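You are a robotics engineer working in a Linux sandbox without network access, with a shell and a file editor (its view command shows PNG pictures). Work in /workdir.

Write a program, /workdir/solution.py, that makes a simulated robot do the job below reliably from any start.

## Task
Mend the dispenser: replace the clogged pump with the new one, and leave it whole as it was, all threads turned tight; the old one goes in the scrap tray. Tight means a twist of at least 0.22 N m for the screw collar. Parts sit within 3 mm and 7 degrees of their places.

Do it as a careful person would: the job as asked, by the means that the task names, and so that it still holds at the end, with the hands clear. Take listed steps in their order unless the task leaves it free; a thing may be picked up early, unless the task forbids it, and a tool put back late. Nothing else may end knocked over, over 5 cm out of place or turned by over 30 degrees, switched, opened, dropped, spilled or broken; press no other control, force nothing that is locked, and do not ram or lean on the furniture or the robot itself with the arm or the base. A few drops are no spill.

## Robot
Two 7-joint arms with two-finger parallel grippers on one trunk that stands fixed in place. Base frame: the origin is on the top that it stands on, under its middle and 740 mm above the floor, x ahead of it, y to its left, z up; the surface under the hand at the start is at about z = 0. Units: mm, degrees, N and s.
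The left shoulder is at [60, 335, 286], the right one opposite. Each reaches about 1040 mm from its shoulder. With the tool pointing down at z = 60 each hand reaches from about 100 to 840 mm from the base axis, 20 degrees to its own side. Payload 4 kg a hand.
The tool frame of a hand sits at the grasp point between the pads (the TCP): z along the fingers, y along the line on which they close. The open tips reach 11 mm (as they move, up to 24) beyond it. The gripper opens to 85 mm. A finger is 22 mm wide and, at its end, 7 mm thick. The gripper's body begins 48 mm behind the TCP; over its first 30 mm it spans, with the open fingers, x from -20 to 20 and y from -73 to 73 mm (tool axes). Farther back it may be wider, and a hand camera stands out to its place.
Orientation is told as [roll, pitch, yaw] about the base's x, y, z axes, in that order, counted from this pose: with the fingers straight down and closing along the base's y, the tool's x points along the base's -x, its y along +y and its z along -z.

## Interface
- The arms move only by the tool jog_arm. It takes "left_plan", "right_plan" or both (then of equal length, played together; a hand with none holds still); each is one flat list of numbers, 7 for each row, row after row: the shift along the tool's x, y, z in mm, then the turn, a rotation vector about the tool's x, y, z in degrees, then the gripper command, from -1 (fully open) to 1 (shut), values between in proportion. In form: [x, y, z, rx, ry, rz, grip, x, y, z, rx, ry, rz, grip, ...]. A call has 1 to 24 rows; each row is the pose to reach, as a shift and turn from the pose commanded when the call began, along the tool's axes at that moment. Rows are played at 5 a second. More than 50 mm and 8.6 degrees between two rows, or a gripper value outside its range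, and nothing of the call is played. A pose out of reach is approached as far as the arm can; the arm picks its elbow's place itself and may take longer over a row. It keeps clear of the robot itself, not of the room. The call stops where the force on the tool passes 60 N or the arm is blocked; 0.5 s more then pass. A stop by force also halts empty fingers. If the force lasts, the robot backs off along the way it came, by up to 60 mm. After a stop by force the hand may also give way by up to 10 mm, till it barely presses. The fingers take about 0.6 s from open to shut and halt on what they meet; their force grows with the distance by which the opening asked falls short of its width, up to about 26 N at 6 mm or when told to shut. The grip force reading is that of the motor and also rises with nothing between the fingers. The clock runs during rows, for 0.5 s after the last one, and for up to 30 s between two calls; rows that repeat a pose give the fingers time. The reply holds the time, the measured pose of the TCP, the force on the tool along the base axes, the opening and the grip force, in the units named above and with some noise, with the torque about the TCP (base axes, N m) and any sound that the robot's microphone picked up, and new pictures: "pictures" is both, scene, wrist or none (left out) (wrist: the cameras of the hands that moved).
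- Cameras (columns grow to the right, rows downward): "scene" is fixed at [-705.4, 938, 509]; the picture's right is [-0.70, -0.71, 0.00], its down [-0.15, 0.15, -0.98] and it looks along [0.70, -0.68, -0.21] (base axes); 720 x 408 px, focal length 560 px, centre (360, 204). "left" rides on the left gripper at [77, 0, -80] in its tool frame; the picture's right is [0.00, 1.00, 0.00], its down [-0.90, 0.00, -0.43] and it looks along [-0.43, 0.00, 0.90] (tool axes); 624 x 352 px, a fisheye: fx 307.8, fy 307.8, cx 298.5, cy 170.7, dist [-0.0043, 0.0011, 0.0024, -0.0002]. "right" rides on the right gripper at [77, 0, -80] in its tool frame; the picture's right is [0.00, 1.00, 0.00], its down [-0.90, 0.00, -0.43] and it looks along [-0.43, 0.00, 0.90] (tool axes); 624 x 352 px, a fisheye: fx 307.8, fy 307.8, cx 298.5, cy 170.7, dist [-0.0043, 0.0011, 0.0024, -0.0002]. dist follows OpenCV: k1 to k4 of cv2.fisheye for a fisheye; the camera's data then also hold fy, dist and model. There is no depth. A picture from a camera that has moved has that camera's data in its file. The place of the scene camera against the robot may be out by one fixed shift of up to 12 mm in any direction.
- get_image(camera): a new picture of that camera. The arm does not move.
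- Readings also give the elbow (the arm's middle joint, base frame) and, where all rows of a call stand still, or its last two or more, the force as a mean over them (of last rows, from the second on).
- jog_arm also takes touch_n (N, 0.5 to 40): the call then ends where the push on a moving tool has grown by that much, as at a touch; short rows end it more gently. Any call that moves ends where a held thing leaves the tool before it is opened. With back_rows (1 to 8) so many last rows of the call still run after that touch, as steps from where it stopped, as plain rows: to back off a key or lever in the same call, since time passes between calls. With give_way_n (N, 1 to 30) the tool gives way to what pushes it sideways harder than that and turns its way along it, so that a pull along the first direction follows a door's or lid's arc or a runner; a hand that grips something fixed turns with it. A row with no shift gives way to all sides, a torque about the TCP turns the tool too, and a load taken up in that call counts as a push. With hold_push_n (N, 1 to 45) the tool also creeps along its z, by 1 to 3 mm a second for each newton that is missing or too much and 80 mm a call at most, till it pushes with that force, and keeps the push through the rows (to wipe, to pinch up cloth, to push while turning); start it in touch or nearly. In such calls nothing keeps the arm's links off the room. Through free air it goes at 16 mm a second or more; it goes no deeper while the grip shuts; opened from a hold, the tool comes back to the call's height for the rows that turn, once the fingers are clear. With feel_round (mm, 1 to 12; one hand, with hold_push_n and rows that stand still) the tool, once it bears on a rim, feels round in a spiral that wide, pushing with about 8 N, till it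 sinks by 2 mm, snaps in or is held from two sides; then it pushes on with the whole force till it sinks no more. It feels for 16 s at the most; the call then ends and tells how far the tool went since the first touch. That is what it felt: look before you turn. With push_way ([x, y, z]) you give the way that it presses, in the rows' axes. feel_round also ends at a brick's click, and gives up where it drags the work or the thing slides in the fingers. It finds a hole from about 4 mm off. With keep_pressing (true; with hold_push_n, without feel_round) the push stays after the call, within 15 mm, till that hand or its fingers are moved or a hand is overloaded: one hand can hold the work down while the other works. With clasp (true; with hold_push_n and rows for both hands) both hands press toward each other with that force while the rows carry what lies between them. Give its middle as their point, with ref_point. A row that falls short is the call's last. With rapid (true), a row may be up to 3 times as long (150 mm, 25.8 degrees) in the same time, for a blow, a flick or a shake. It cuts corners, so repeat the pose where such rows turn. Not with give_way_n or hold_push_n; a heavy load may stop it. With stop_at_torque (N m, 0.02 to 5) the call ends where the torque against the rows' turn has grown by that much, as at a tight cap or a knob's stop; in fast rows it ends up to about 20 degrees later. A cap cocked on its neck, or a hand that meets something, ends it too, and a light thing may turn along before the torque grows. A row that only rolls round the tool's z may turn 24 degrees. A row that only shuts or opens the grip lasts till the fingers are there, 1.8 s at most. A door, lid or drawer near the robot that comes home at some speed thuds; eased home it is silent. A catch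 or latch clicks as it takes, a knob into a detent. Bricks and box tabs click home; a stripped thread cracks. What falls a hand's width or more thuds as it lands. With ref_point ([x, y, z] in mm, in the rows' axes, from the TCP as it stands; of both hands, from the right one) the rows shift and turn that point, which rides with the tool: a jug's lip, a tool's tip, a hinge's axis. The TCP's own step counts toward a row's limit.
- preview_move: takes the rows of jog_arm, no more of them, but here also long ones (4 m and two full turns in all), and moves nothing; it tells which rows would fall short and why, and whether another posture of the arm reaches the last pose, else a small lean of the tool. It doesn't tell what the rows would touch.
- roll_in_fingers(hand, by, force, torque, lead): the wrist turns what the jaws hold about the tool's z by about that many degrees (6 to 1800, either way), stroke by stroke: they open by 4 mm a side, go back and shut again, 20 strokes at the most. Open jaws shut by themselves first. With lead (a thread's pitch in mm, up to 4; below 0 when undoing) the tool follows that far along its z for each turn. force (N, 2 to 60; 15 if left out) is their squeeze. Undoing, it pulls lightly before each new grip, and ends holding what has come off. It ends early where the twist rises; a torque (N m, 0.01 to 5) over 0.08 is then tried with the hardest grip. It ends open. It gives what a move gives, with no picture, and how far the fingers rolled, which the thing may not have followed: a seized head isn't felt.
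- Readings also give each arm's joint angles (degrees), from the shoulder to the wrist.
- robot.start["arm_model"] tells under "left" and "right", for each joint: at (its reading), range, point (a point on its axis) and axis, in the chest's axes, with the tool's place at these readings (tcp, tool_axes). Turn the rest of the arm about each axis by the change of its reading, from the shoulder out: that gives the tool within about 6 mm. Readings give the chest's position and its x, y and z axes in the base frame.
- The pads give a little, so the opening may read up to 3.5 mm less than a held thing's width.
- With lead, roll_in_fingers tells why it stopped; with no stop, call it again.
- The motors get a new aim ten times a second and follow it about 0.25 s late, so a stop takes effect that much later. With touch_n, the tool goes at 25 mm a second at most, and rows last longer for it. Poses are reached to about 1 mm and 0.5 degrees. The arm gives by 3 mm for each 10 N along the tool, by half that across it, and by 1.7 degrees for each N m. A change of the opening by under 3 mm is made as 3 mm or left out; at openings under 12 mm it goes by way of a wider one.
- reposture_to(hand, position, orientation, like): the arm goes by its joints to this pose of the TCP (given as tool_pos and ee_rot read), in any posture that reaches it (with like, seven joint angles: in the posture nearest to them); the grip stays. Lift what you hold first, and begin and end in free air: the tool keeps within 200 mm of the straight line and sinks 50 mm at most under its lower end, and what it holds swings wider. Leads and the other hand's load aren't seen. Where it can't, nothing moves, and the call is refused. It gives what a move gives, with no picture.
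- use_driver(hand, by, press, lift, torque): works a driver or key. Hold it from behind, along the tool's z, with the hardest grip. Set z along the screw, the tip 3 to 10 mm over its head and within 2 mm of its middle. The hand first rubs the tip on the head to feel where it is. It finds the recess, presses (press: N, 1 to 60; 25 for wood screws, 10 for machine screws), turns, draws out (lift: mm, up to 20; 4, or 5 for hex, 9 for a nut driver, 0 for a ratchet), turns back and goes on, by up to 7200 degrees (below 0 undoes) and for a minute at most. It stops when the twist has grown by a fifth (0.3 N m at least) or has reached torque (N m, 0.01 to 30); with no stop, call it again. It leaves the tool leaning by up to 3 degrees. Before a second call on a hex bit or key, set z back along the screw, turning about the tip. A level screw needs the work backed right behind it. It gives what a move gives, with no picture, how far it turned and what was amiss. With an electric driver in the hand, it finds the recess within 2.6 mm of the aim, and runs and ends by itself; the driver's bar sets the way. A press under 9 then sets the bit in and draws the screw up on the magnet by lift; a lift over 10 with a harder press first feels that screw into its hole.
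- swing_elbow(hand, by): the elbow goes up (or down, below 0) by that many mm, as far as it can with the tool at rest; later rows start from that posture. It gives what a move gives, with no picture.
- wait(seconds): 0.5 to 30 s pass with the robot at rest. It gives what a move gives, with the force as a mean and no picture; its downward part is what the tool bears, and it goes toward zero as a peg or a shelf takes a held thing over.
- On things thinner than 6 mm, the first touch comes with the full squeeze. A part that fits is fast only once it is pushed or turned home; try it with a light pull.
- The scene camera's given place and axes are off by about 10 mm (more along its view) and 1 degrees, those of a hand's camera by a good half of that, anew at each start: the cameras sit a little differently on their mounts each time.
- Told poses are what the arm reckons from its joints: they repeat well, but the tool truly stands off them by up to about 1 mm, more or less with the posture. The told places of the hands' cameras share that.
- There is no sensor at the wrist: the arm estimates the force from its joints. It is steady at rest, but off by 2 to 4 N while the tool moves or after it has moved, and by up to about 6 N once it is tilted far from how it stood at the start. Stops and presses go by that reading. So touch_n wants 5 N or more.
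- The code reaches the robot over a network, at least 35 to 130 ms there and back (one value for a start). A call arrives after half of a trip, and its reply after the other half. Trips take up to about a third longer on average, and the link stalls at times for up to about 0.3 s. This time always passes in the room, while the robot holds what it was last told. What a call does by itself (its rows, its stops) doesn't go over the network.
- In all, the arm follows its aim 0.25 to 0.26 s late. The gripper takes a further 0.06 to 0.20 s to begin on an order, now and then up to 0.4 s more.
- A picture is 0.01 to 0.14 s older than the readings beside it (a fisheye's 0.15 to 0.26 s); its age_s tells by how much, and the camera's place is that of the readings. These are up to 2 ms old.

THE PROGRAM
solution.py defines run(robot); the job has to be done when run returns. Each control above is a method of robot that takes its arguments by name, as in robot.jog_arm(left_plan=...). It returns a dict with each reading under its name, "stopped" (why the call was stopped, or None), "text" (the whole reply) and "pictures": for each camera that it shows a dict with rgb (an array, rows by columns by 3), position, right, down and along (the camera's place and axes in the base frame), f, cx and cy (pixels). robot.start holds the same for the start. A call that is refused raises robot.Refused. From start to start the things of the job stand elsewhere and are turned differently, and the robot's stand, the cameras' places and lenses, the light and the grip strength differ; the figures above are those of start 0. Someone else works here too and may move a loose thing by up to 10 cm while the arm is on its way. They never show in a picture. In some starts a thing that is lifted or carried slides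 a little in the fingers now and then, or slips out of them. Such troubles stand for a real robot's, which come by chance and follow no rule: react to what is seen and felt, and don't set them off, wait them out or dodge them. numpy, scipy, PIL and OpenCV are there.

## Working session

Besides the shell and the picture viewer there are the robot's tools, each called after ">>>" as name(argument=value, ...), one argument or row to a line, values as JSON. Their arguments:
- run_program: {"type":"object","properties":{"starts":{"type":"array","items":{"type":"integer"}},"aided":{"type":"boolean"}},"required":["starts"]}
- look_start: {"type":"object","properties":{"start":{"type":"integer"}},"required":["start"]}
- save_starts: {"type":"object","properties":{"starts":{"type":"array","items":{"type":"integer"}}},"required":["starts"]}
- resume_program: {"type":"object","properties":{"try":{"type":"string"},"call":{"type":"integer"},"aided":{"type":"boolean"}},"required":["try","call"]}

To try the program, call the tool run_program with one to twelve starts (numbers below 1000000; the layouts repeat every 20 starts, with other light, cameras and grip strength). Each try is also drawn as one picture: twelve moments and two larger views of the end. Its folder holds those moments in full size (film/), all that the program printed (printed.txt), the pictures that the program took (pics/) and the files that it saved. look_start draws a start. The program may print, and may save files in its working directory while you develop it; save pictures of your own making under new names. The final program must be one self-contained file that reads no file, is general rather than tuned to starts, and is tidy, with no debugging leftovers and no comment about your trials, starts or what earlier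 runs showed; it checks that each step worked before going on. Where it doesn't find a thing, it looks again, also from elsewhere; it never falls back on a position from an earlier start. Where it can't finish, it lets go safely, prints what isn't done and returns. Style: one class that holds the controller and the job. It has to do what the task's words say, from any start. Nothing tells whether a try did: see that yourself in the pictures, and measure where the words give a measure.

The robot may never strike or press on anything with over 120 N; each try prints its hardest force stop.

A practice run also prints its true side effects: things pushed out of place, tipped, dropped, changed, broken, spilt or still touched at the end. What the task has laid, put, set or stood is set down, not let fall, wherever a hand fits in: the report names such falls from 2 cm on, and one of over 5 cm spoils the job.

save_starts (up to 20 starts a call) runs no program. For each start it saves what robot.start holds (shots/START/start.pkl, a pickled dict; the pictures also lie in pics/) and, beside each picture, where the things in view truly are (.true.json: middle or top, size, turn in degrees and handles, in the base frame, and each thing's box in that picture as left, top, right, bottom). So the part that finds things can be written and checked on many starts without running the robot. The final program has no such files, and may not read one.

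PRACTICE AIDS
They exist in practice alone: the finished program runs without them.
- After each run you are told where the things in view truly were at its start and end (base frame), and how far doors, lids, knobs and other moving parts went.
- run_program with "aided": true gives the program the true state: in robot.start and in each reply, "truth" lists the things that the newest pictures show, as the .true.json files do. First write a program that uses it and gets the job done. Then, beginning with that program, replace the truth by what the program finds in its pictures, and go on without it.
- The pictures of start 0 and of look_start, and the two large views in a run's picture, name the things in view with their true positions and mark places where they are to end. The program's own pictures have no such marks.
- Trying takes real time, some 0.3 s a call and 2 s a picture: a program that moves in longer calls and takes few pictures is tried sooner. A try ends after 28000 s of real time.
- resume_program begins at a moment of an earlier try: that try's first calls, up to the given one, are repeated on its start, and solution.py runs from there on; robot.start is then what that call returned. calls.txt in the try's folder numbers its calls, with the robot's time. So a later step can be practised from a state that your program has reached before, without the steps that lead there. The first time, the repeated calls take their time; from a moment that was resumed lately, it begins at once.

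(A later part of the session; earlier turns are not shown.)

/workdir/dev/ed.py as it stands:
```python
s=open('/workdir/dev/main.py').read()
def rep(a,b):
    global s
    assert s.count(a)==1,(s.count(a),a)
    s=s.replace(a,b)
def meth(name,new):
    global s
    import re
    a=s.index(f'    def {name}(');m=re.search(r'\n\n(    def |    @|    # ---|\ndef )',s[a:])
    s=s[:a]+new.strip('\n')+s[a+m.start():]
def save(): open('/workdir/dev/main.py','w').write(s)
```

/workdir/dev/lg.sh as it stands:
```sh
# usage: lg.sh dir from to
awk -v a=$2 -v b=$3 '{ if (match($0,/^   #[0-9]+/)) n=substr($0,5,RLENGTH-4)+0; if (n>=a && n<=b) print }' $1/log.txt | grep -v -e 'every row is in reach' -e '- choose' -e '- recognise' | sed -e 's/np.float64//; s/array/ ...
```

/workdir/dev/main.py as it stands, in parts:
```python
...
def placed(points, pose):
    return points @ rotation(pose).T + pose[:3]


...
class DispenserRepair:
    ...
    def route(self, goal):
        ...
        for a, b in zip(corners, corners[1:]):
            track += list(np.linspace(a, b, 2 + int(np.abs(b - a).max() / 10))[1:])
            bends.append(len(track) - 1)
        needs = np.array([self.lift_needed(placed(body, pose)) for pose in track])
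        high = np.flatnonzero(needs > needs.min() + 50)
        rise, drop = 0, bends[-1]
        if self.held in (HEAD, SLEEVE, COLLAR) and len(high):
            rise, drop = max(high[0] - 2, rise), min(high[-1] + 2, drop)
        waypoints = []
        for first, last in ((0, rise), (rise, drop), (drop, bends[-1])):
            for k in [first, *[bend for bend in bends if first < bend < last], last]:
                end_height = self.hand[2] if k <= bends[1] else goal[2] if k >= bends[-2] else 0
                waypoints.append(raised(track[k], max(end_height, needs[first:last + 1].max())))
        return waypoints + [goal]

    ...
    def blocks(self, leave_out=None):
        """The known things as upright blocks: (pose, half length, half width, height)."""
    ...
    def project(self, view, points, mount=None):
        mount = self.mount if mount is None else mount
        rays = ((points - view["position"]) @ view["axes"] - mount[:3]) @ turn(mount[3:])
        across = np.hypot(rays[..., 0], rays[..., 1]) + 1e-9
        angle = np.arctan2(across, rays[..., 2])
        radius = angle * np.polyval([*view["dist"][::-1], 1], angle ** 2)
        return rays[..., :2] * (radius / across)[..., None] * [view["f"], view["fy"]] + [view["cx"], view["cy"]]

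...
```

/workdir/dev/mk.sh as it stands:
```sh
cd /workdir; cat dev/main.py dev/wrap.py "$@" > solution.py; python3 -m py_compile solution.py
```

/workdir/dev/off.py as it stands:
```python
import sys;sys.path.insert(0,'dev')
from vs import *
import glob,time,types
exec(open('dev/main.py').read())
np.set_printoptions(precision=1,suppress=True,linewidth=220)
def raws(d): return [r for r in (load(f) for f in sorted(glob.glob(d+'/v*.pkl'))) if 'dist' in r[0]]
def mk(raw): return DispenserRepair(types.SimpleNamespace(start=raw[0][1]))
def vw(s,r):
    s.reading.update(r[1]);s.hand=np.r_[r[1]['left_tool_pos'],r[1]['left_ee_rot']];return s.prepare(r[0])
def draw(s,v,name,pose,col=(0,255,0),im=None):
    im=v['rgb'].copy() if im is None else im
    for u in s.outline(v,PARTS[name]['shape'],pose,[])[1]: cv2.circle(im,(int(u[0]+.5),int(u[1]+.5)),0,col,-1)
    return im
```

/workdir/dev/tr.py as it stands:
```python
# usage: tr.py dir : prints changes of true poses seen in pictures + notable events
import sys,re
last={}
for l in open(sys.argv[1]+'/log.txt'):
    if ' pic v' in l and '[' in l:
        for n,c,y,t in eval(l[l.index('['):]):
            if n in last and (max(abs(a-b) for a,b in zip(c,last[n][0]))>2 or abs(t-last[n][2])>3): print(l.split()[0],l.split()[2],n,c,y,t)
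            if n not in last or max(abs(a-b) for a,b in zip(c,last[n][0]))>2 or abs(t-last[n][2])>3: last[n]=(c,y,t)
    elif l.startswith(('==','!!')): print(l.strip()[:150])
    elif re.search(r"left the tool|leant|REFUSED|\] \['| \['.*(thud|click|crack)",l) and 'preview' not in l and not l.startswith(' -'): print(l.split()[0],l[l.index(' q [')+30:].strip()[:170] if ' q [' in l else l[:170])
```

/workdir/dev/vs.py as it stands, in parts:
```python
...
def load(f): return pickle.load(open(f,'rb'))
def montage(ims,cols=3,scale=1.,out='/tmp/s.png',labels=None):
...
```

```bash
cd /workdir && cat > /tmp/e.py <<'EOF'
exec(open('/workdir/dev/ed.py').read())
rep('''                end_height = self.hand[2] if k <= bends[1] else goal[2] if k >= bends[-2] else 0
''','''                end_height = self.hand[2] if k <= leaving else goal[2] if k >= arrival else 0
''')
rep('''        waypoints = []
        for first''','''        leaving, arrival = bends[len(bends) // 2 - 1], bends[len(bends) // 2]
        waypoints = []
        for first''')
save()
EOF
python3 /tmp/e.py; sh dev/mk.sh dev/drop.py
```

```text
(no output)
```

>>> run_program(
  starts=[32,33,34,35,36,37,38,39,40,41],
  aided=true,
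)

```text
start 32: the program ran to its end; ended at 958 s after 643 calls; force stops 0; side effects: none; picture: runs/020_start32/film.png
truly, at the start (base frame, mm): new pump middle [194.0, 305.0, 116.0], turned -90.0 degrees; stroke sleeve middle [154.0, 105.0, 173.0], turned -90.0 degrees; pump head middle [127.0, 105.0, 218.0], turned -90.0 degrees; screw collar middle [154.0, 105.0, 146.0], turned -90.0 degrees; clogged pump middle [154.0, 105.0, 123.0], turned -90.0 degrees; scrap tray top [134.0, -195.0, 4.0], turned -90.0 degrees; leaflet middle [393.0, -165.0, 133.0], turned -90.0 degrees
truly, at the end (base frame, mm): new pump middle [154.0, 105.0, 122.0], turned -136.0 degrees; stroke sleeve middle [154.0, 105.0, 173.0], turned 159.0 degrees; pump head middle [210.0, 220.0, 16.0], turned 114.0 degrees; screw collar middle [154.0, 105.0, 146.0], turned -27.0 degrees; clogged pump middle [138.0, -196.0, 18.0], turned 86.0 degrees; scrap tray top [134.0, -195.0, 4.0], turned -90.0 degrees; leaflet middle [393.0, -165.0, 133.0], turned -90.0 degrees; slow hardener can middle [154.0, 105.0, 79.0], turned -91.0 degrees
drops {('stroke sleeve', 1): 81.27086901509118, ('pump head', 1): 360.7969172347754}
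Trying again: the pump head slipped out of the fingers.
Trying again: the stroke sleeve slipped out of the fingers.
Trying again: the stroke sleeve slipped out of the fingers.
Trying again: the stroke sleeve slipped out of the fingers.
Trying again: the hand has no way to get there.
Trying again: the hand has no way to get there.
Trying again: the hand has no way to get there.
Trying again: the hand has no way to get there.
Stopped: the hand has no way to get there. Not done: put the pump head back.

start 33: the program ran to its end; ended at 976 s after 645 calls; force stops 0; side effects: pump head on the floor; picture: runs/020_start33/film.png
truly, at the start (base frame, mm): new pump middle [194.0, 305.0, 116.0], turned -90.0 degrees; stroke sleeve middle [154.0, 105.0, 173.0], turned -90.0 degrees; pump head middle [127.0, 105.0, 218.0], turned -90.0 degrees; screw collar middle [154.0, 105.0, 146.0], turned -90.0 degrees; clogged pump middle [154.0, 105.0, 123.0], turned -90.0 degrees; scrap tray top [134.0, -195.0, 4.0], turned -90.0 degrees; leaflet middle [393.0, -165.0, 133.0], turned -90.0 degrees
truly, at the end (base frame, mm): new pump middle [154.0, 105.0, 122.0], turned -157.0 degrees; stroke sleeve middle [155.0, 105.0, 173.0], turned -60.0 degrees; screw collar middle [154.0, 105.0, 146.0], turned 54.0 degrees; clogged pump middle [139.0, -202.0, 18.0], turned 87.0 degrees; scrap tray top [134.0, -195.0, 4.0], turned -90.0 degrees; leaflet middle [393.0, -165.0, 133.0], turned -90.0 degrees; slow hardener can middle [154.0, 105.0, 79.0], turned -91.0 degrees
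drops {('screw collar', 2): 146.05236862913688, ('pump head', 2): 109.60860672783822}
Trying again: the screw collar slipped out of the fingers.
Trying again: the pump head slipped out of the fingers.
Trying again: the pump head slipped out of the fingers.
Trying again: the pump head is nowhere to be seen.
Trying again: the pump head is nowhere to be seen.
Stopped: the pump head is nowhere to be seen. Not done: put the pump head back.

start 34: the program ran to its end; ended at 705 s after 433 calls; force stops 0; side effects: pump old was dropped, not set down; picture: runs/020_start34/film.png
truly, at the start (base frame, mm): new pump middle [194.0, 305.0, 116.0], turned -90.0 degrees; stroke sleeve middle [154.0, 105.0, 173.0], turned -90.0 degrees; pump head middle [127.0, 105.0, 218.0], turned -90.0 degrees; screw collar middle [154.0, 105.0, 146.0], turned -90.0 degrees; clogged pump middle [154.0, 105.0, 123.0], turned -90.0 degrees; scrap tray top [134.0, -195.0, 4.0], turned -90.0 degrees; leaflet middle [393.0, -165.0, 133.0], turned -90.0 degrees
truly, at the end (base frame, mm): new pump middle [154.0, 105.0, 122.0], turned -178.0 degrees; stroke sleeve middle [155.0, 105.0, 173.0], turned 3.0 degrees; pump head middle [127.0, 104.0, 218.0], turned -89.0 degrees; screw collar middle [154.0, 105.0, 146.0], turned -73.0 degrees; clogged pump middle [179.0, -193.0, 18.0], turned 127.0 degrees; scrap tray top [134.0, -195.0, 4.0], turned -90.0 degrees; leaflet middle [393.0, -165.0, 133.0], turned -90.0 degrees; slow hardener can middle [154.0, 105.0, 79.0], turned -91.0 degrees
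drops {('pump head', 1): 47.55150289556983, ('clogged pump', 1): 440.5417834894603}
Trying again: the pump head slipped out of the fingers.
Trying again: the clogged pump slipped out of the fingers.
Trying again: the pump head doesn't sit as it did.
The dispenser is mended.

start 35: the program ran to its end; ended at 690 s after 433 calls; force stops 0; side effects: none; picture: runs/020_start35/film.png
truly, at the start (base frame, mm): new pump middle [194.0, 305.0, 116.0], turned -90.0 degrees; stroke sleeve middle [154.0, 105.0, 173.0], turned -90.0 degrees; pump head middle [127.0, 105.0, 218.0], turned -90.0 degrees; screw collar middle [154.0, 105.0, 146.0], turned -90.0 degrees; clogged pump middle [154.0, 105.0, 123.0], turned -90.0 degrees; scrap tray top [134.0, -195.0, 4.0], turned -90.0 degrees; leaflet middle [393.0, -165.0, 133.0], turned -90.0 degrees
truly, at the end (base frame, mm): new pump middle [155.0, 104.0, 122.0], turned -136.0 degrees; stroke sleeve middle [167.0, 194.0, 10.0], turned 84.0 degrees; pump head middle [320.0, 160.0, 16.0], turned -80.0 degrees; screw collar middle [154.0, 105.0, 146.0], turned 48.0 degrees; clogged pump middle [139.0, -191.0, 18.0], turned 83.0 degrees; scrap tray top [134.0, -195.0, 4.0], turned -90.0 degrees; leaflet middle [393.0, -165.0, 133.0], turned -90.0 degrees; slow hardener can middle [154.0, 105.0, 79.0], turned -90.0 degrees
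drops {('screw collar', 2): 95.49373806173249, ('stroke sleeve', 2): 324.3503873878092}
Trying again: the screw collar slipped out of the fingers.
Trying again: the stroke sleeve slipped out of the fingers.
Trying again: the hand has no way to get there.
Trying again: the hand did not reach [158. 194. 135.]: out of reach.
Trying again: the hand has no way to get there.
Stopped: the hand has no way to get there. Not done: put the stroke sleeve back; put the pump head back.

start 36: the program ran to its end; ended at 653 s after 411 calls; force stops 0; side effects: none; picture: runs/020_start36/film.png
truly, at the start (base frame, mm): new pump middle [194.0, 305.0, 116.0], turned -90.0 degrees; stroke sleeve middle [154.0, 105.0, 173.0], turned -90.0 degrees; pump head middle [127.0, 105.0, 218.0], turned -90.0 degrees; screw collar middle [154.0, 105.0, 146.0], turned -90.0 degrees; clogged pump middle [154.0, 105.0, 123.0], turned -90.0 degrees; scrap tray top [134.0, -195.0, 4.0], turned -90.0 degrees; leaflet middle [393.0, -165.0, 133.0], turned -90.0 degrees; slow hardener can middle [154.0, 105.0, 79.0], turned -90.0 degrees
truly, at the end (base frame, mm): new pump middle [154.0, 105.0, 122.0], turned -155.0 degrees; stroke sleeve middle [154.0, 105.0, 173.0], turned -60.0 degrees; pump head middle [127.0, 105.0, 218.0], turned -90.0 degrees; screw collar middle [154.0, 105.0, 146.0], turned 40.0 degrees; clogged pump middle [141.0, -196.0, 18.0], turned 82.0 degrees; scrap tray top [134.0, -195.0, 4.0], turned -90.0 degrees; leaflet middle [393.0, -165.0, 133.0], turned -90.0 degrees; slow hardener can middle [154.0, 105.0, 79.0], turned -91.0 degrees
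drops {('screw collar', 2): 174.19994977526983, ('clogged pump', 1): 120.44245640016727}
Trying again: the clogged pump slipped out of the fingers.
Trying again: the screw collar slipped out of the fingers.
The dispenser is mended.

start 37: the program ran to its end; ended at 673 s after 439 calls; force stops 0; side effects: none; picture: runs/020_start37/film.png
truly, at the start (base frame, mm): new pump middle [194.0, 305.0, 116.0], turned -90.0 degrees; stroke sleeve middle [154.0, 105.0, 173.0], turned -90.0 degrees; pump head middle [127.0, 105.0, 218.0], turned -90.0 degrees; screw collar middle [154.0, 105.0, 146.0], turned -90.0 degrees; clogged pump middle [154.0, 105.0, 123.0], turned -90.0 degrees; scrap tray top [134.0, -195.0, 4.0], turned -90.0 degrees; leaflet middle [393.0, -165.0, 133.0], turned -90.0 degrees
truly, at the end (base frame, mm): new pump middle [155.0, 106.0, 122.0], turned 157.0 degrees; stroke sleeve middle [155.0, 105.0, 173.0], turned -98.0 degrees; pump head middle [420.0, 111.0, 11.0], turned 32.0 degrees; screw collar middle [154.0, 105.0, 146.0], turned 70.0 degrees; clogged pump middle [139.0, -202.0, 18.0], turned 87.0 degrees; scrap tray top [134.0, -195.0, 4.0], turned -90.0 degrees; leaflet middle [393.0, -165.0, 133.0], turned -90.0 degrees; slow hardener can middle [154.0, 105.0, 79.0], turned -90.0 degrees
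drops {('pump head', 1): 198.4003338692877, ('screw collar', 2): 90.62791825233349}
Trying again: the pump head slipped out of the fingers.
Trying again: the screw collar slipped out of the fingers.
Trying again: the hand has no way to get there.
Trying again: the hand has no way to get there.
Trying again: the hand has no way to get there.
Trying again: the hand has no way to get there.
Stopped: the hand has no way to get there. Not done: put the pump head back.

start 38: the program ran to its end; ended at 678 s after 424 calls; force stops 0; side effects: none; picture: runs/020_start38/film.png
truly, at the start (base frame, mm): new pump middle [194.0, 305.0, 116.0], turned -90.0 degrees; stroke sleeve middle [154.0, 105.0, 173.0], turned -90.0 degrees; pump head middle [127.0, 105.0, 218.0], turned -90.0 degrees; screw collar middle [154.0, 105.0, 146.0], turned -90.0 degrees; clogged pump middle [154.0, 105.0, 123.0], turned -90.0 degrees; scrap tray top [134.0, -195.0, 4.0], turned -90.0 degrees; leaflet middle [393.0, -165.0, 133.0], turned -90.0 degrees
truly, at the end (base frame, mm): new pump middle [155.0, 106.0, 122.0], turned -58.0 degrees; stroke sleeve middle [155.0, 106.0, 173.0], turned -60.0 degrees; pump head middle [127.0, 106.0, 218.0], turned -90.0 degrees; screw collar middle [154.0, 106.0, 146.0], turned -98.0 degrees; clogged pump middle [137.0, -184.0, 18.0], turned 88.0 degrees; scrap tray top [134.0, -195.0, 4.0], turned -90.0 degrees; leaflet middle [393.0, -165.0, 133.0], turned -90.0 degrees; slow hardener can middle [154.0, 106.0, 79.0], turned -90.0 degrees
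drops {('clogged pump', 1): 341.13001439329787, ('screw collar', 2): 279.4386039035232}
Trying again: the clogged pump slipped out of the fingers.
Trying again: the screw collar slipped out of the fingers.
The dispenser is mended.

start 39: the program ran to its end; ended at 773 s after 507 calls; force stops 0; side effects: none; picture: runs/020_start39/film.png
truly, at the start (base frame, mm): new pump middle [194.0, 305.0, 116.0], turned -90.0 degrees; stroke sleeve middle [154.0, 105.0, 173.0], turned -90.0 degrees; pump head middle [127.0, 105.0, 218.0], turned -90.0 degrees; screw collar middle [154.0, 105.0, 146.0], turned -90.0 degrees; clogged pump middle [154.0, 105.0, 123.0], turned -90.0 degrees; scrap tray top [134.0, -195.0, 4.0], turned -90.0 degrees; leaflet middle [393.0, -165.0, 133.0], turned -90.0 degrees
truly, at the end (base frame, mm): new pump middle [155.0, 104.0, 122.0], turned -125.0 degrees; stroke sleeve middle [155.0, 105.0, 173.0], turned -90.0 degrees; pump head middle [462.0, 124.0, 16.0], turned -155.0 degrees; screw collar middle [155.0, 105.0, 146.0], turned 8.0 degrees; clogged pump middle [139.0, -190.0, 18.0], turned 83.0 degrees; scrap tray top [134.0, -195.0, 4.0], turned -90.0 degrees; leaflet middle [393.0, -165.0, 133.0], turned -90.0 degrees; slow hardener can middle [155.0, 105.0, 79.0], turned -90.0 degrees
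drops {('pump head', 2): 288.6421543386152, ('pump head', 1): 221.93999173195417}
Trying again: the pump head slipped out of the fingers.
Trying again: the pump head slipped out of the fingers.
Trying again: the hand has no way to get there.
Trying again: the hand has no way to get there.
Trying again: the hand has no way to get there.
Stopped: the hand has no way to get there. Not done: put the pump head back.

start 40: the program ran to its end; ended at 1074 s after 800 calls; force stops 0; side effects: none; picture: runs/020_start40/film.png
truly, at the start (base frame, mm): new pump middle [194.0, 305.0, 116.0], turned -90.0 degrees; stroke sleeve middle [154.0, 105.0, 173.0], turned -90.0 degrees; pump head middle [127.0, 105.0, 218.0], turned -90.0 degrees; screw collar middle [154.0, 105.0, 146.0], turned -90.0 degrees; clogged pump middle [154.0, 105.0, 123.0], turned -90.0 degrees; scrap tray top [134.0, -195.0, 4.0], turned -90.0 degrees; leaflet middle [382.0, -186.0, 133.0], turned -90.0 degrees
truly, at the end (base frame, mm): new pump middle [154.0, 104.0, 122.0], turned 150.0 degrees; stroke sleeve middle [206.0, -106.0, 11.0], turned 135.0 degrees; pump head middle [299.0, 161.0, 11.0], turned -31.0 degrees; screw collar middle [154.0, 105.0, 146.0], turned 126.0 degrees; clogged pump middle [133.0, -198.0, 18.0], turned 86.0 degrees; scrap tray top [134.0, -195.0, 4.0], turned -90.0 degrees; scrap tray middle [134.0, -195.0, 16.0], turned -90.0 degrees; leaflet middle [382.0, -186.0, 133.0], turned -90.0 degrees; slow hardener can middle [154.0, 105.0, 79.0], turned -91.0 degrees
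drops {('stroke sleeve', 2): 379.66231432611556, ('pump head', 1): 185.1796461889666}
Trying again: the pump head slipped out of the fingers.
Trying again: the stroke sleeve slipped out of the fingers.
Trying again: the stroke sleeve could not be taken.
Trying again: the stroke sleeve could not be taken.
Trying again: the stroke sleeve could not be taken.
call budget

start 41: the program ran to its end; ended at 810 s after 512 calls; force stops 0; side effects: none; picture: runs/020_start41/film.png
truly, at the start (base frame, mm): new pump middle [194.0, 305.0, 116.0], turned -90.0 degrees; stroke sleeve middle [154.0, 105.0, 173.0], turned -90.0 degrees; pump head middle [127.0, 105.0, 218.0], turned -90.0 degrees; screw collar middle [154.0, 105.0, 146.0], turned -90.0 degrees; clogged pump middle [154.0, 105.0, 123.0], turned -90.0 degrees; scrap tray top [134.0, -195.0, 4.0], turned -90.0 degrees; leaflet middle [387.0, -141.0, 133.0], turned -89.0 degrees
truly, at the end (base frame, mm): new pump middle [154.0, 105.0, 122.0], turned -171.0 degrees; stroke sleeve middle [155.0, 106.0, 173.0], turned -100.0 degrees; pump head middle [127.0, 104.0, 218.0], turned -88.0 degrees; screw collar middle [155.0, 106.0, 146.0], turned -62.0 degrees; clogged pump middle [139.0, -198.0, 18.0], turned 86.0 degrees; scrap tray top [134.0, -195.0, 4.0], turned -90.0 degrees; leaflet middle [387.0, -141.0, 133.0], turned -89.0 degrees; slow hardener can middle [155.0, 106.0, 79.0], turned -90.0 degrees
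drops {('pump head', 2): 244.89908023284121, ('pump head', 1): 374.6876601178961}
Trying again: the pump head slipped out of the fingers.
Trying again: the pump's stem isn't at its height.
Trying again: the pump head slipped out of the fingers.
Trying again: the pump head doesn't sit as it did.
The dispenser is mended.
```

```bash
cd /workdir; python3 dev/tr.py runs/020_start33 | grep -A12 "refit ..pump head" | head -14; n=$(grep -n 'TEST DROP pump head' runs/020_start33/log.txt | cut -d: -f1); tail -n +$n runs/020_start33/log.txt | grep -m1 -o '#[0-9]*'; python3 dev/tr.py runs/020_start40 | grep -A12 "TEST DROP stroke" | cut -c1-120; python3 dev/tr.py runs/020_start32 | cut -c1-110 | head -40
```

```text
== refit ['pump head'] call 383 t 611.1
!! TEST DROP pump head [296.6 150.3  95.    0.    0.3 179.6]
!! refit the pump head slipped out of the fingers
== refit ['pump head'] call 415 t 645.5
#420 v045 pump head [415.0, 127.0, 16.0] -106.0 180
#455 -152] row 5 (left hand): the held thing left the tool; the commanded pose is now the  ['heard: thud, thud']
!! refit the pump head slipped out of the fingers
#456 -152]  ['heard: thud, thud']
== refit ['pump head'] call 458 t 708.7
#463 v052 pump head [-134.0, 478.0, -729.0] 155.0 80
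!! refit the pump head is nowhere to be seen
== refit ['pump head'] call 523 t 804.0
!! refit the pump head is nowhere to be seen
== refit ['pump head'] call 587 t 897.0
#411
!! TEST DROP stroke sleeve [268.8 157.9 262.4  -0.1   0.1 106.3]
#330 ]  ['heard: thud']
!! refit the stroke sleeve slipped out of the fingers
== refit ['stroke sleeve'] call 334 t 562.4
#339 v039 stroke sleeve [206.0, -106.0, 11.0] 135.0 90
#339 v039 pump head [299.0, 161.0, 11.0] -31.0 80
!! refit the stroke sleeve could not be taken
== refit ['stroke sleeve'] call 485 t 729.7
!! refit the stroke sleeve could not be taken
== refit ['stroke sleeve'] call 632 t 888.3
!! refit the stroke sleeve could not be taken
== refit ['stroke sleeve'] call 779 t 1052.8
== survey [] call 0 t 0.0
== take_off ['pump head'] call 24 t 38.2
!! TEST DROP pump head [266.7 178.9  73.1   0.1   0.2 179.8]
!! take_off the pump head slipped out of the fingers
== take_off ['pump head'] call 47 t 71.0
#52 v010 pump head [210.0, 220.0, 16.0] 114.0 180
== take_off ['stroke sleeve'] call 58 t 81.9
!! TEST DROP stroke sleeve [178.4 119.3 262.8   0.   -0.1 180. ]
#77 -54]  ['heard: thud']
!! take_off the stroke sleeve slipped out of the fingers
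== take_off ['stroke sleeve'] call 81 t 111.0
#86 v014 stroke sleeve [329.0, 205.0, 11.0] -60.0 90
== take_off ['screw collar'] call 97 t 127.8
== scrap_old_pump [] call 129 t 246.6
#134 v020 screw collar [390.0, 150.0, 10.0] 74.0 0
#162 v022 clogged pump [138.0, -196.0, 18.0] 86.0 84
== insert_new_pump [] call 171 t 312.4
#199 v027 new pump [154.0, 105.0, 123.0] -90.0 0
== screw_on_collar [] call 203 t 358.2
#233 v032 screw collar [154.0, 105.0, 155.0] -16.0 0
#279 v034 screw collar [154.0, 105.0, 146.0] -27.0 0
== refit ['stroke sleeve'] call 283 t 515.1
#326 v041 stroke sleeve [388.0, 173.0, 10.0] -127.0 180
#344 5] row 14 (left hand): the held thing left the tool; the commanded pose is now the
!! refit the stroke sleeve slipped out of the fingers
== refit ['stroke sleeve'] call 347 t 600.5
#352 v044 stroke sleeve [423.0, 200.0, 11.0] 120.0 90
#395 v049 stroke sleeve [389.0, 168.0, 10.0] 157.0 0
#399 v050 stroke sleeve [424.0, 75.0, 10.0] 160.0 0
#442 v054 stroke sleeve [391.0, 165.0, 10.0] 158.0 0
#456 5] row 5 (left hand): the held thing left the tool; the commanded pose is now the
!! refit the stroke sleeve slipped out of the fingers
== refit ['stroke sleeve'] call 459 t 749.0
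#464 v057 stroke sleeve [358.0, 153.0, 11.0] 16.0 90
#506 v062 stroke sleeve [391.0, 166.0, 10.0] -142.0 0
#534 v065 stroke sleeve [154.0, 105.0, 173.0] 159.0 0
== refit ['pump head'] call 538 t 853.7
!! refit the hand has no way to get there
== refit ['pump head'] call 559 t 874.9
!! refit the hand has no way to get there
```

```bash
cd /workdir && f() { sh dev/lg.sh runs/020_start$1 $2 $3 175 | grep -v -e fit_part -e 'pic v' | sed 's/ q \[[^]]*\]//; s/ Tz [-0-9.]*//' | cut -c1-150; echo; }; f 32 337 344; f 32 449 456; f 33 424 456; f 40 344 366
```

```text
 #338 584.5 {'touch_n': 5} [388.8,182.4,29.1] [0.0,-25.9,-90.1] F [0.1,-0.2,2.0] gap 37.7 0.0 
 - reach_round ['stroke sleeve',([388.6,182.1,28.6,0. ,-26. ,270. ])] -> True
 #339 585.9 [388.7,182.2,27.9] [0.0,-25.9,-90.1] F [0.4,-0.8,1.1] gap 20.9 38.7 
 - close_on ['stroke sleeve',21] -> True hold [ 4.2 0. -11.3 -159.9 19. 63.3]
 #341 588.4 [389.2,182.8,64.6] [0.0,-25.8,-90.1] F [0.4,-0.9,0.4] gap 20.9 39.4 
 #342 589.2 [389.2,182.3,70.3] [0.0,-25.9,-90.1] F [0.2,-0.2,0.3] gap 20.9 38.6 
 #343 590.6 [389.4,182.8,69.2] [0.1,0.0,-89.9] F [0.4,-0.9,1.8] gap 20.9 38.6 
 #344 593.9 [385.7,181.6,69.1] [-0.2,0.0,177.9] F [0.5,-0.2,1.5] gap 0.0 30.7 row 14 (left hand): the held thing left the tool; the commande
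!! refit the stroke sleeve slipped out of the fingers

 #449 733.0 [389.6,165.3,65.7] [0.0,-0.1,-120.2] F [-0.2,-1.1,1.1] gap 43.5 0.0 
 #450 735.4 {'touch_n': 7} [389.5,166.0,24.9] [-0.1,-0.2,-120.1] F [-1.1,0.3,0.8] gap 43.5 0.0 
 #453 737.5 {'touch_n': 5} [390.7,165.7,25.4] [0.0,-0.2,-120.1] F [-0.1,0.3,0.3] gap 43.5 0.0 
 - reach_round ['stroke sleeve',([389.8,165.2,25.4,0. ,0. ,240. ])] -> True
 #454 738.9 [390.6,165.8,25.1] [0.0,-0.2,-120.1] F [-0.2,0.3,0.3] gap 20.9 39.0 
 - close_on ['stroke sleeve',21] -> True hold [ 0.7 0. -25.6 -0. -0.3 131.2]
 #455 739.9 [389.7,166.1,61.3] [-0.1,-0.1,-120.1] F [-0.9,-1.2,0.5] gap 20.9 39.3 
 #456 741.5 [264.4,133.8,61.4] [0.0,0.2,-152.3] F [0.9,-0.4,0.2] gap 0.0 31.3 row 5 (left hand): the held thing left the tool; the commanded
!! refit the stroke sleeve slipped out of the fingers

 - find ['new pump'] -> [153.2 105.3 147.9 -0.3 0.4 1.7]
 #426 656.4 [297.7,149.4,252.9] [0.2,-0.2,-180.0] F [-1.3,-1.6,0.2] gap 60.4 0.2 
 #427 657.4 [296.2,149.1,191.7] [0.0,-0.1,179.9] F [-1.0,-2.1,0.8] gap 60.4 0.1 
 #434 666.3 [389.1,179.7,420.7] [0.2,0.0,179.8] F [-2.0,-1.5,-0.1] gap 60.4 0.1 
 #438 672.2 [391.0,136.0,79.1] [-0.1,0.1,179.9] F [-1.7,-1.7,0.8] gap 60.4 0.1 
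 - find ['pump head'] -> [387.7 134.9 28.5 179.7 0.2 344.3] cpu 9.0
 - seated ['pump head'] -> False cpu 9.0
 #442 677.1 [391.4,136.4,79.9] [0.0,0.3,179.9] F [-2.7,-1.2,0.5] gap 23.2 0.0 
 #443 682.6 [402.6,137.9,69.2] [0.0,-0.2,-15.3] F [-0.6,-2.6,-0.4] gap 23.2 0.1 
 #444 683.3 [423.1,137.6,68.5] [0.2,0.1,-15.8] F [-0.7,-2.0,0.4] gap 23.2 0.1 
 #445 684.3 [423.3,137.7,68.8] [-11.9,0.0,-15.9] F [-1.4,-0.6,-1.2] gap 23.2 0.0 
 #446 686.6 {'touch_n': 7} [420.8,129.5,29.2] [-12.0,0.1,-15.9] F [-0.9,-2.1,0.3] gap 23.2 0.2 
 - reach_round ['pump head',([420.4,129.7,29. ,-12. ,0. ,344.3])] -> True
 #449 689.0 [420.7,129.6,28.9] [-12.0,0.0,-15.9] F [-0.9,-2.1,0.3] gap 7.6 39.8 
 - close_on ['pump head',7.5] -> True hold [ -33.2 -4.1 -0.2 -168.1 0.6 0.4]
 #451 691.7 [420.9,129.6,67.4] [-12.0,0.0,-15.9] F [-0.6,-0.2,-0.4] gap 7.6 39.7 
 #452 693.6 [419.9,129.7,213.8] [-12.0,0.0,-15.9] F [-0.5,-1.8,1.4] gap 7.6 39.9 
 #453 694.5 [420.6,130.1,214.3] [0.1,-0.2,-15.9] F [0.1,-2.9,-0.9] gap 7.6 39.8 
 #454 695.3 [402.6,129.4,214.2] [-0.1,-0.2,-15.8] F [-0.7,-1.6,-0.5] gap 7.6 40.4 
 #455 696.6 [389.6,137.7,213.6] [-0.3,-0.2,-40.8] F [-1.7,-0.7,0.1] gap 0.0 30.0 row 5 (left hand): the held thing left the tool; the com
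!! refit the pump head slipped out of the fingers
 #456 698.0 [389.6,137.7,213.5] [-0.3,-0.2,-40.8] F [-1.8,-0.8,0.1] gap 18.0 0.0 ['heard: thud,thud']

 #345 575.0 [268.4,157.4,253.7] [0.2,-0.1,-180.0] F [0.6,-0.8,0.0] gap 60.5 0.1 
 #346 576.1 [268.7,156.8,179.7] [0.1,-0.2,180.0] F [1.4,-1.9,1.8] gap 60.5 0.0 
 #350 579.8 [269.7,156.8,223.6] [0.2,-0.1,-179.9] F [1.1,0.8,0.5] gap 60.5 0.0 
 #351 582.1 [198.7,-118.7,222.9] [-0.3,-0.4,120.0] F [-1.5,2.4,0.6] gap 60.5 0.1 
 #352 583.9 [198.1,-118.1,68.9] [0.1,0.1,120.1] F [2.2,-0.3,0.7] gap 60.5 0.1 
 - find ['stroke sleeve'] -> [ 199.7 -114.5 11.5 0.2 87.6 43.9] cpu 1.7
 - seated ['stroke sleeve'] -> False cpu 1.7
 #356 587.1 [198.2,-118.0,69.1] [0.1,0.1,120.1] F [2.2,-0.2,0.6] gap 37.6 0.0 
 #357 589.9 [200.8,-113.6,70.3] [-0.3,0.1,43.8] F [0.1,0.1,0.7] gap 37.6 0.1 
 #358 590.9 [200.9,-113.6,70.4] [-0.1,-7.9,43.8] F [0.9,-1.0,2.8] gap 37.6 0.1 
 #359 592.6 {'touch_n': 7} [203.3,-112.4,55.7] [-0.4,-7.8,43.7] F [0.7,-0.2,1.6] gap 37.6 0.1 row 6 TOUCH
 - reach_round ['stroke sleeve',([ 204.7,-109.8,31. ,0. ,-8. ,43.7])] -> False
 #360 593.9 [198.0,-116.6,104.5] [0.1,-7.8,43.7] F [0.4,-0.3,-0.7] gap 37.6 0.1 
 #361 595.1 [197.9,-116.6,104.5] [0.1,-7.8,43.7] F [0.4,-0.2,-0.7] gap 60.5 0.1 
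 #363 596.2 [197.5,-117.0,104.6] [0.1,-0.3,43.7] F [1.6,0.2,0.7] gap 60.5 0.1 
 #364 599.0 [199.6,-114.8,183.1] [-0.3,-0.1,120.1] F [-0.7,-0.2,1.3] gap 60.5 0.0 
```

```bash
cd /workdir && g() { grep -B$3 -m1 "$2" runs/020_start$1/log.txt | grep -v -e fit_part -e 'pic v' -e preview -e choose -e recognise | sed 's/ q \[[^]]*\]//; s/ Tz [-0-9.]*//; s/, /,/g' | cut -c1-150; echo; }; g 41 "stem isn't" 3; g 41 "doesn't sit" 34; g 34 "doesn't sit" 34;  python3 dev/tr.py runs/020_start41 | tail -9; grep -h ' right ' runs/020_*/log.txt | cut -c1-130 | head -4
```

```text
   #230 387.2 jog_a  [153.5,104.6,198.0] [-0.3,-0.2,179.9] F [-0.4,2.5,2.2] gap 58.3 0.0  
   #231 388.0 jog_a  [153.4,104.8,197.6] [-0.1,0.3,179.8] F [-0.8,3.4,1.5] gap 58.3 0.0  
   #232 392.0 jog_a {'touch_n': 5} [153.9,105.0,178.3] [-0.1,0.3,179.8] F [2.5,1.1,0.5] gap 58.3 0.0 row 17 (left hand): the force on the tool changed
!! screw_on_collar the pump's stem isn't at its height

   #472 758.6 jog_a {'touch_n': 7} [154.2,105.6,237.3] [-0.1,0.1,-179.7] F [0.1,3.8,-1.1] gap 31.7 32.3 row 12 (left hand): the force on the tool chan
   #473 759.8 jog_a  [154.2,105.6,237.3] [-0.1,0.1,-179.7] F [-0.2,3.6,-1.9] gap 50.0 0.0  
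   #474 761.2 jog_a  [154.4,105.1,287.4] [-0.1,0.2,-179.6] F [1.5,2.2,-1.0] gap 50.0 0.1  
   #475 762.4 jog_a  [154.3,105.1,287.2] [-0.1,0.2,179.8] F [0.3,2.7,-0.3] gap 59.9 0.0  
   #477 764.7 jog_a  [154.2,105.6,273.4] [0.1,0.0,-130.3] F [-0.4,1.6,-0.5] gap 59.9 0.0  
   #481 771.2 jog_a  [152.9,105.5,270.1] [-0.1,-0.3,149.5] F [0.6,2.2,-0.2] gap 59.9 0.1  
 - find ['pump head'] -> [153.5 104.9 202.8   0.5   0.6 184.1] cpu 2.4
 - seated ['pump head'] -> False cpu 2.4
!! refit the pump head doesn't sit as it did

   #379 625.6 jog_a  [327.3,190.0,73.5] [-0.2,-0.2,-179.2] F [2.1,-1.0,1.3] gap 54.3 0.1  
   #380 628.0 jog_a {'touch_n': 7} [327.5,189.7,33.5] [-0.1,-0.2,-179.2] F [1.5,0.3,1.7] gap 54.3 0.0  
 - reach_round ['pump head',array([327.1,189.5, 33.4,  0. ,  0. ,180.7])] -> True cpu 0.1
   #383 630.5 jog_a  [327.5,189.6,33.4] [-0.1,-0.1,-179.2] F [1.3,0.4,1.8] gap 31.6 26.4  
 - close_on ['pump head',32] -> True hold [  0.6   0.  -33.4   9.1   3.2 180. ] cpu 0.0
   #384 631.6 jog_a  [327.1,189.8,89.3] [-0.1,-0.1,-179.3] F [3.0,-0.6,1.9] gap 31.6 26.5  
   #385 633.6 jog_a  [282.7,167.4,88.5] [0.1,-0.1,133.1] F [2.1,-0.5,0.4] gap 31.6 26.5  
   #386 635.5 jog_a  [281.4,167.0,270.9] [0.1,-0.1,133.2] F [2.1,-1.7,0.8] gap 31.6 26.6  
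   #387 640.1 jog_a  [154.2,105.0,270.0] [0.0,-0.3,0.1] F [2.6,0.0,1.7] gap 31.6 26.7  
   #388 641.1 jog_a  [153.9,105.0,260.4] [0.0,-0.3,0.0] F [1.3,0.1,1.2] gap 31.6 26.7  
   #389 641.9 jog_a  [154.9,105.6,261.6] [0.0,-0.3,0.0] F [1.7,0.5,1.2] gap 31.6 26.8  
   #390 644.4 jog_a {'touch_n': 5} [155.6,105.2,251.9] [0.1,0.0,-0.4] F [0.9,0.0,2.5] gap 31.6 26.9 row 10 (left hand): the force on the tool changed 
   #391 646.0 jog_a {'hold_push_n': 8} [155.4,105.1,246.2] [0.0,-0.1,-0.3] F [2.3,-1.5,2.3] gap 31.6 26.3  
   #392 648.8 jog_a {'touch_n': 7} [155.5,105.4,236.3] [0.1,0.0,-0.3] F [3.8,-0.4,2.3] gap 31.6 26.6 row 11 (left hand): the force on the tool changed
   #393 650.0 jog_a  [154.7,105.1,236.1] [0.1,0.0,-0.3] F [2.4,-1.2,2.1] gap 50.1 0.1  
   #394 651.4 jog_a  [154.3,105.4,286.1] [0.0,0.0,-0.3] F [1.7,-0.7,2.4] gap 50.1 0.1  
   #395 652.5 jog_a  [154.2,105.4,285.9] [0.0,0.0,-0.3] F [1.7,-0.7,2.4] gap 60.1 0.1  
   #397 658.2 jog_a  [154.7,105.0,275.2] [0.0,0.0,167.3] F [1.8,-0.4,2.0] gap 60.1 0.1  
   #398 660.6 jog_a  [155.4,105.1,271.6] [-0.2,0.1,-129.8] F [2.5,0.0,2.5] gap 60.1 0.0  
   #402 664.9 jog_a  [153.8,100.6,272.0] [0.0,-0.2,150.1] F [1.2,-1.8,1.4] gap 60.1 0.0  
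 - find ['pump head'] -> [154.8 101.8 204.4   8.4   2.3 175.7] cpu 0.4
 - seated ['pump head'] -> False cpu 0.4
!! refit the pump head doesn't sit as it did

!! refit the pump head slipped out of the fingers
== refit ['pump head'] call 368 t 627.3
#373 v046 pump head [404.0, 168.0, 16.0] -96.0 180
#423 v053 pump head [302.0, 193.0, 10.0] -51.0 80
#451 v056 pump head [320.0, 174.0, 16.0] -84.0 0
#479 v059 pump head [127.0, 103.0, 218.0] -86.0 2
!! refit the pump head doesn't sit as it did
== refit ['pump head'] call 485 t 775.9
== let_go [] call 510 t 803.4
   #1 right [-0.2, -0.1, -29.7] [79.1, -6.8, 73.0, 93.0, 6.8, 89.1, 144.0] [61.0, -374.9, 704.0]
   #1 right [0.2, 0.1, 30.1] [-108.7, -7.5, -94.9, 89.7, -7.5, 89.9, -136.1] [68.1, -268.0, 701.9]
   #1 right [0.1, 0.2, 30.1] [-121.3, -3.0, -113.2, 89.8, -2.7, 89.1, -141.8] [62.0, -299.1, 705.9]
   #1 right [-0.2, -0.1, -30.0] [72.4, -4.8, 69.1, 92.8, 4.6, 88.9, 146.5] [60.1, -360.9, 706.0]
```

```bash
cd /workdir && cat > /tmp/a.py <<'EOF'
exec(open('dev/off.py').read())
d='runs/020_start36'
raw=raws(d);s=mk(raw);vars(s).update(load(sorted(glob.glob(d+'/state??.pkl'))[0]))
ims=[]
for k in (1,2,4,5):
    v=vw(s,raw[k]);im=cv2.resize(v['rgb'],None,fx=1.5,fy=1.5,interpolation=cv2.INTER_CUBIC)
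    for pose,a,b,h in s.blocks()[:9]:
        for z,col in ((0,(0,255,0)),(min(h,150),(255,0,255))):
            c=np.array([[-a,-b,z],[a,-b,z],[a,b,z],[-a,b,z],[-a,-b,z]],float)
            P=np.vstack([np.linspace(p,q,12) for p,q in zip(c,c[1:])])
            cv2.polylines(im,[np.int32(s.project(v,placed(P,pose))*1.5+.5)],False,col,1)
    ims.append(im)
montage(ims,2,1)
EOF
python3 /tmp/a.py
```

```text
(no output)
```

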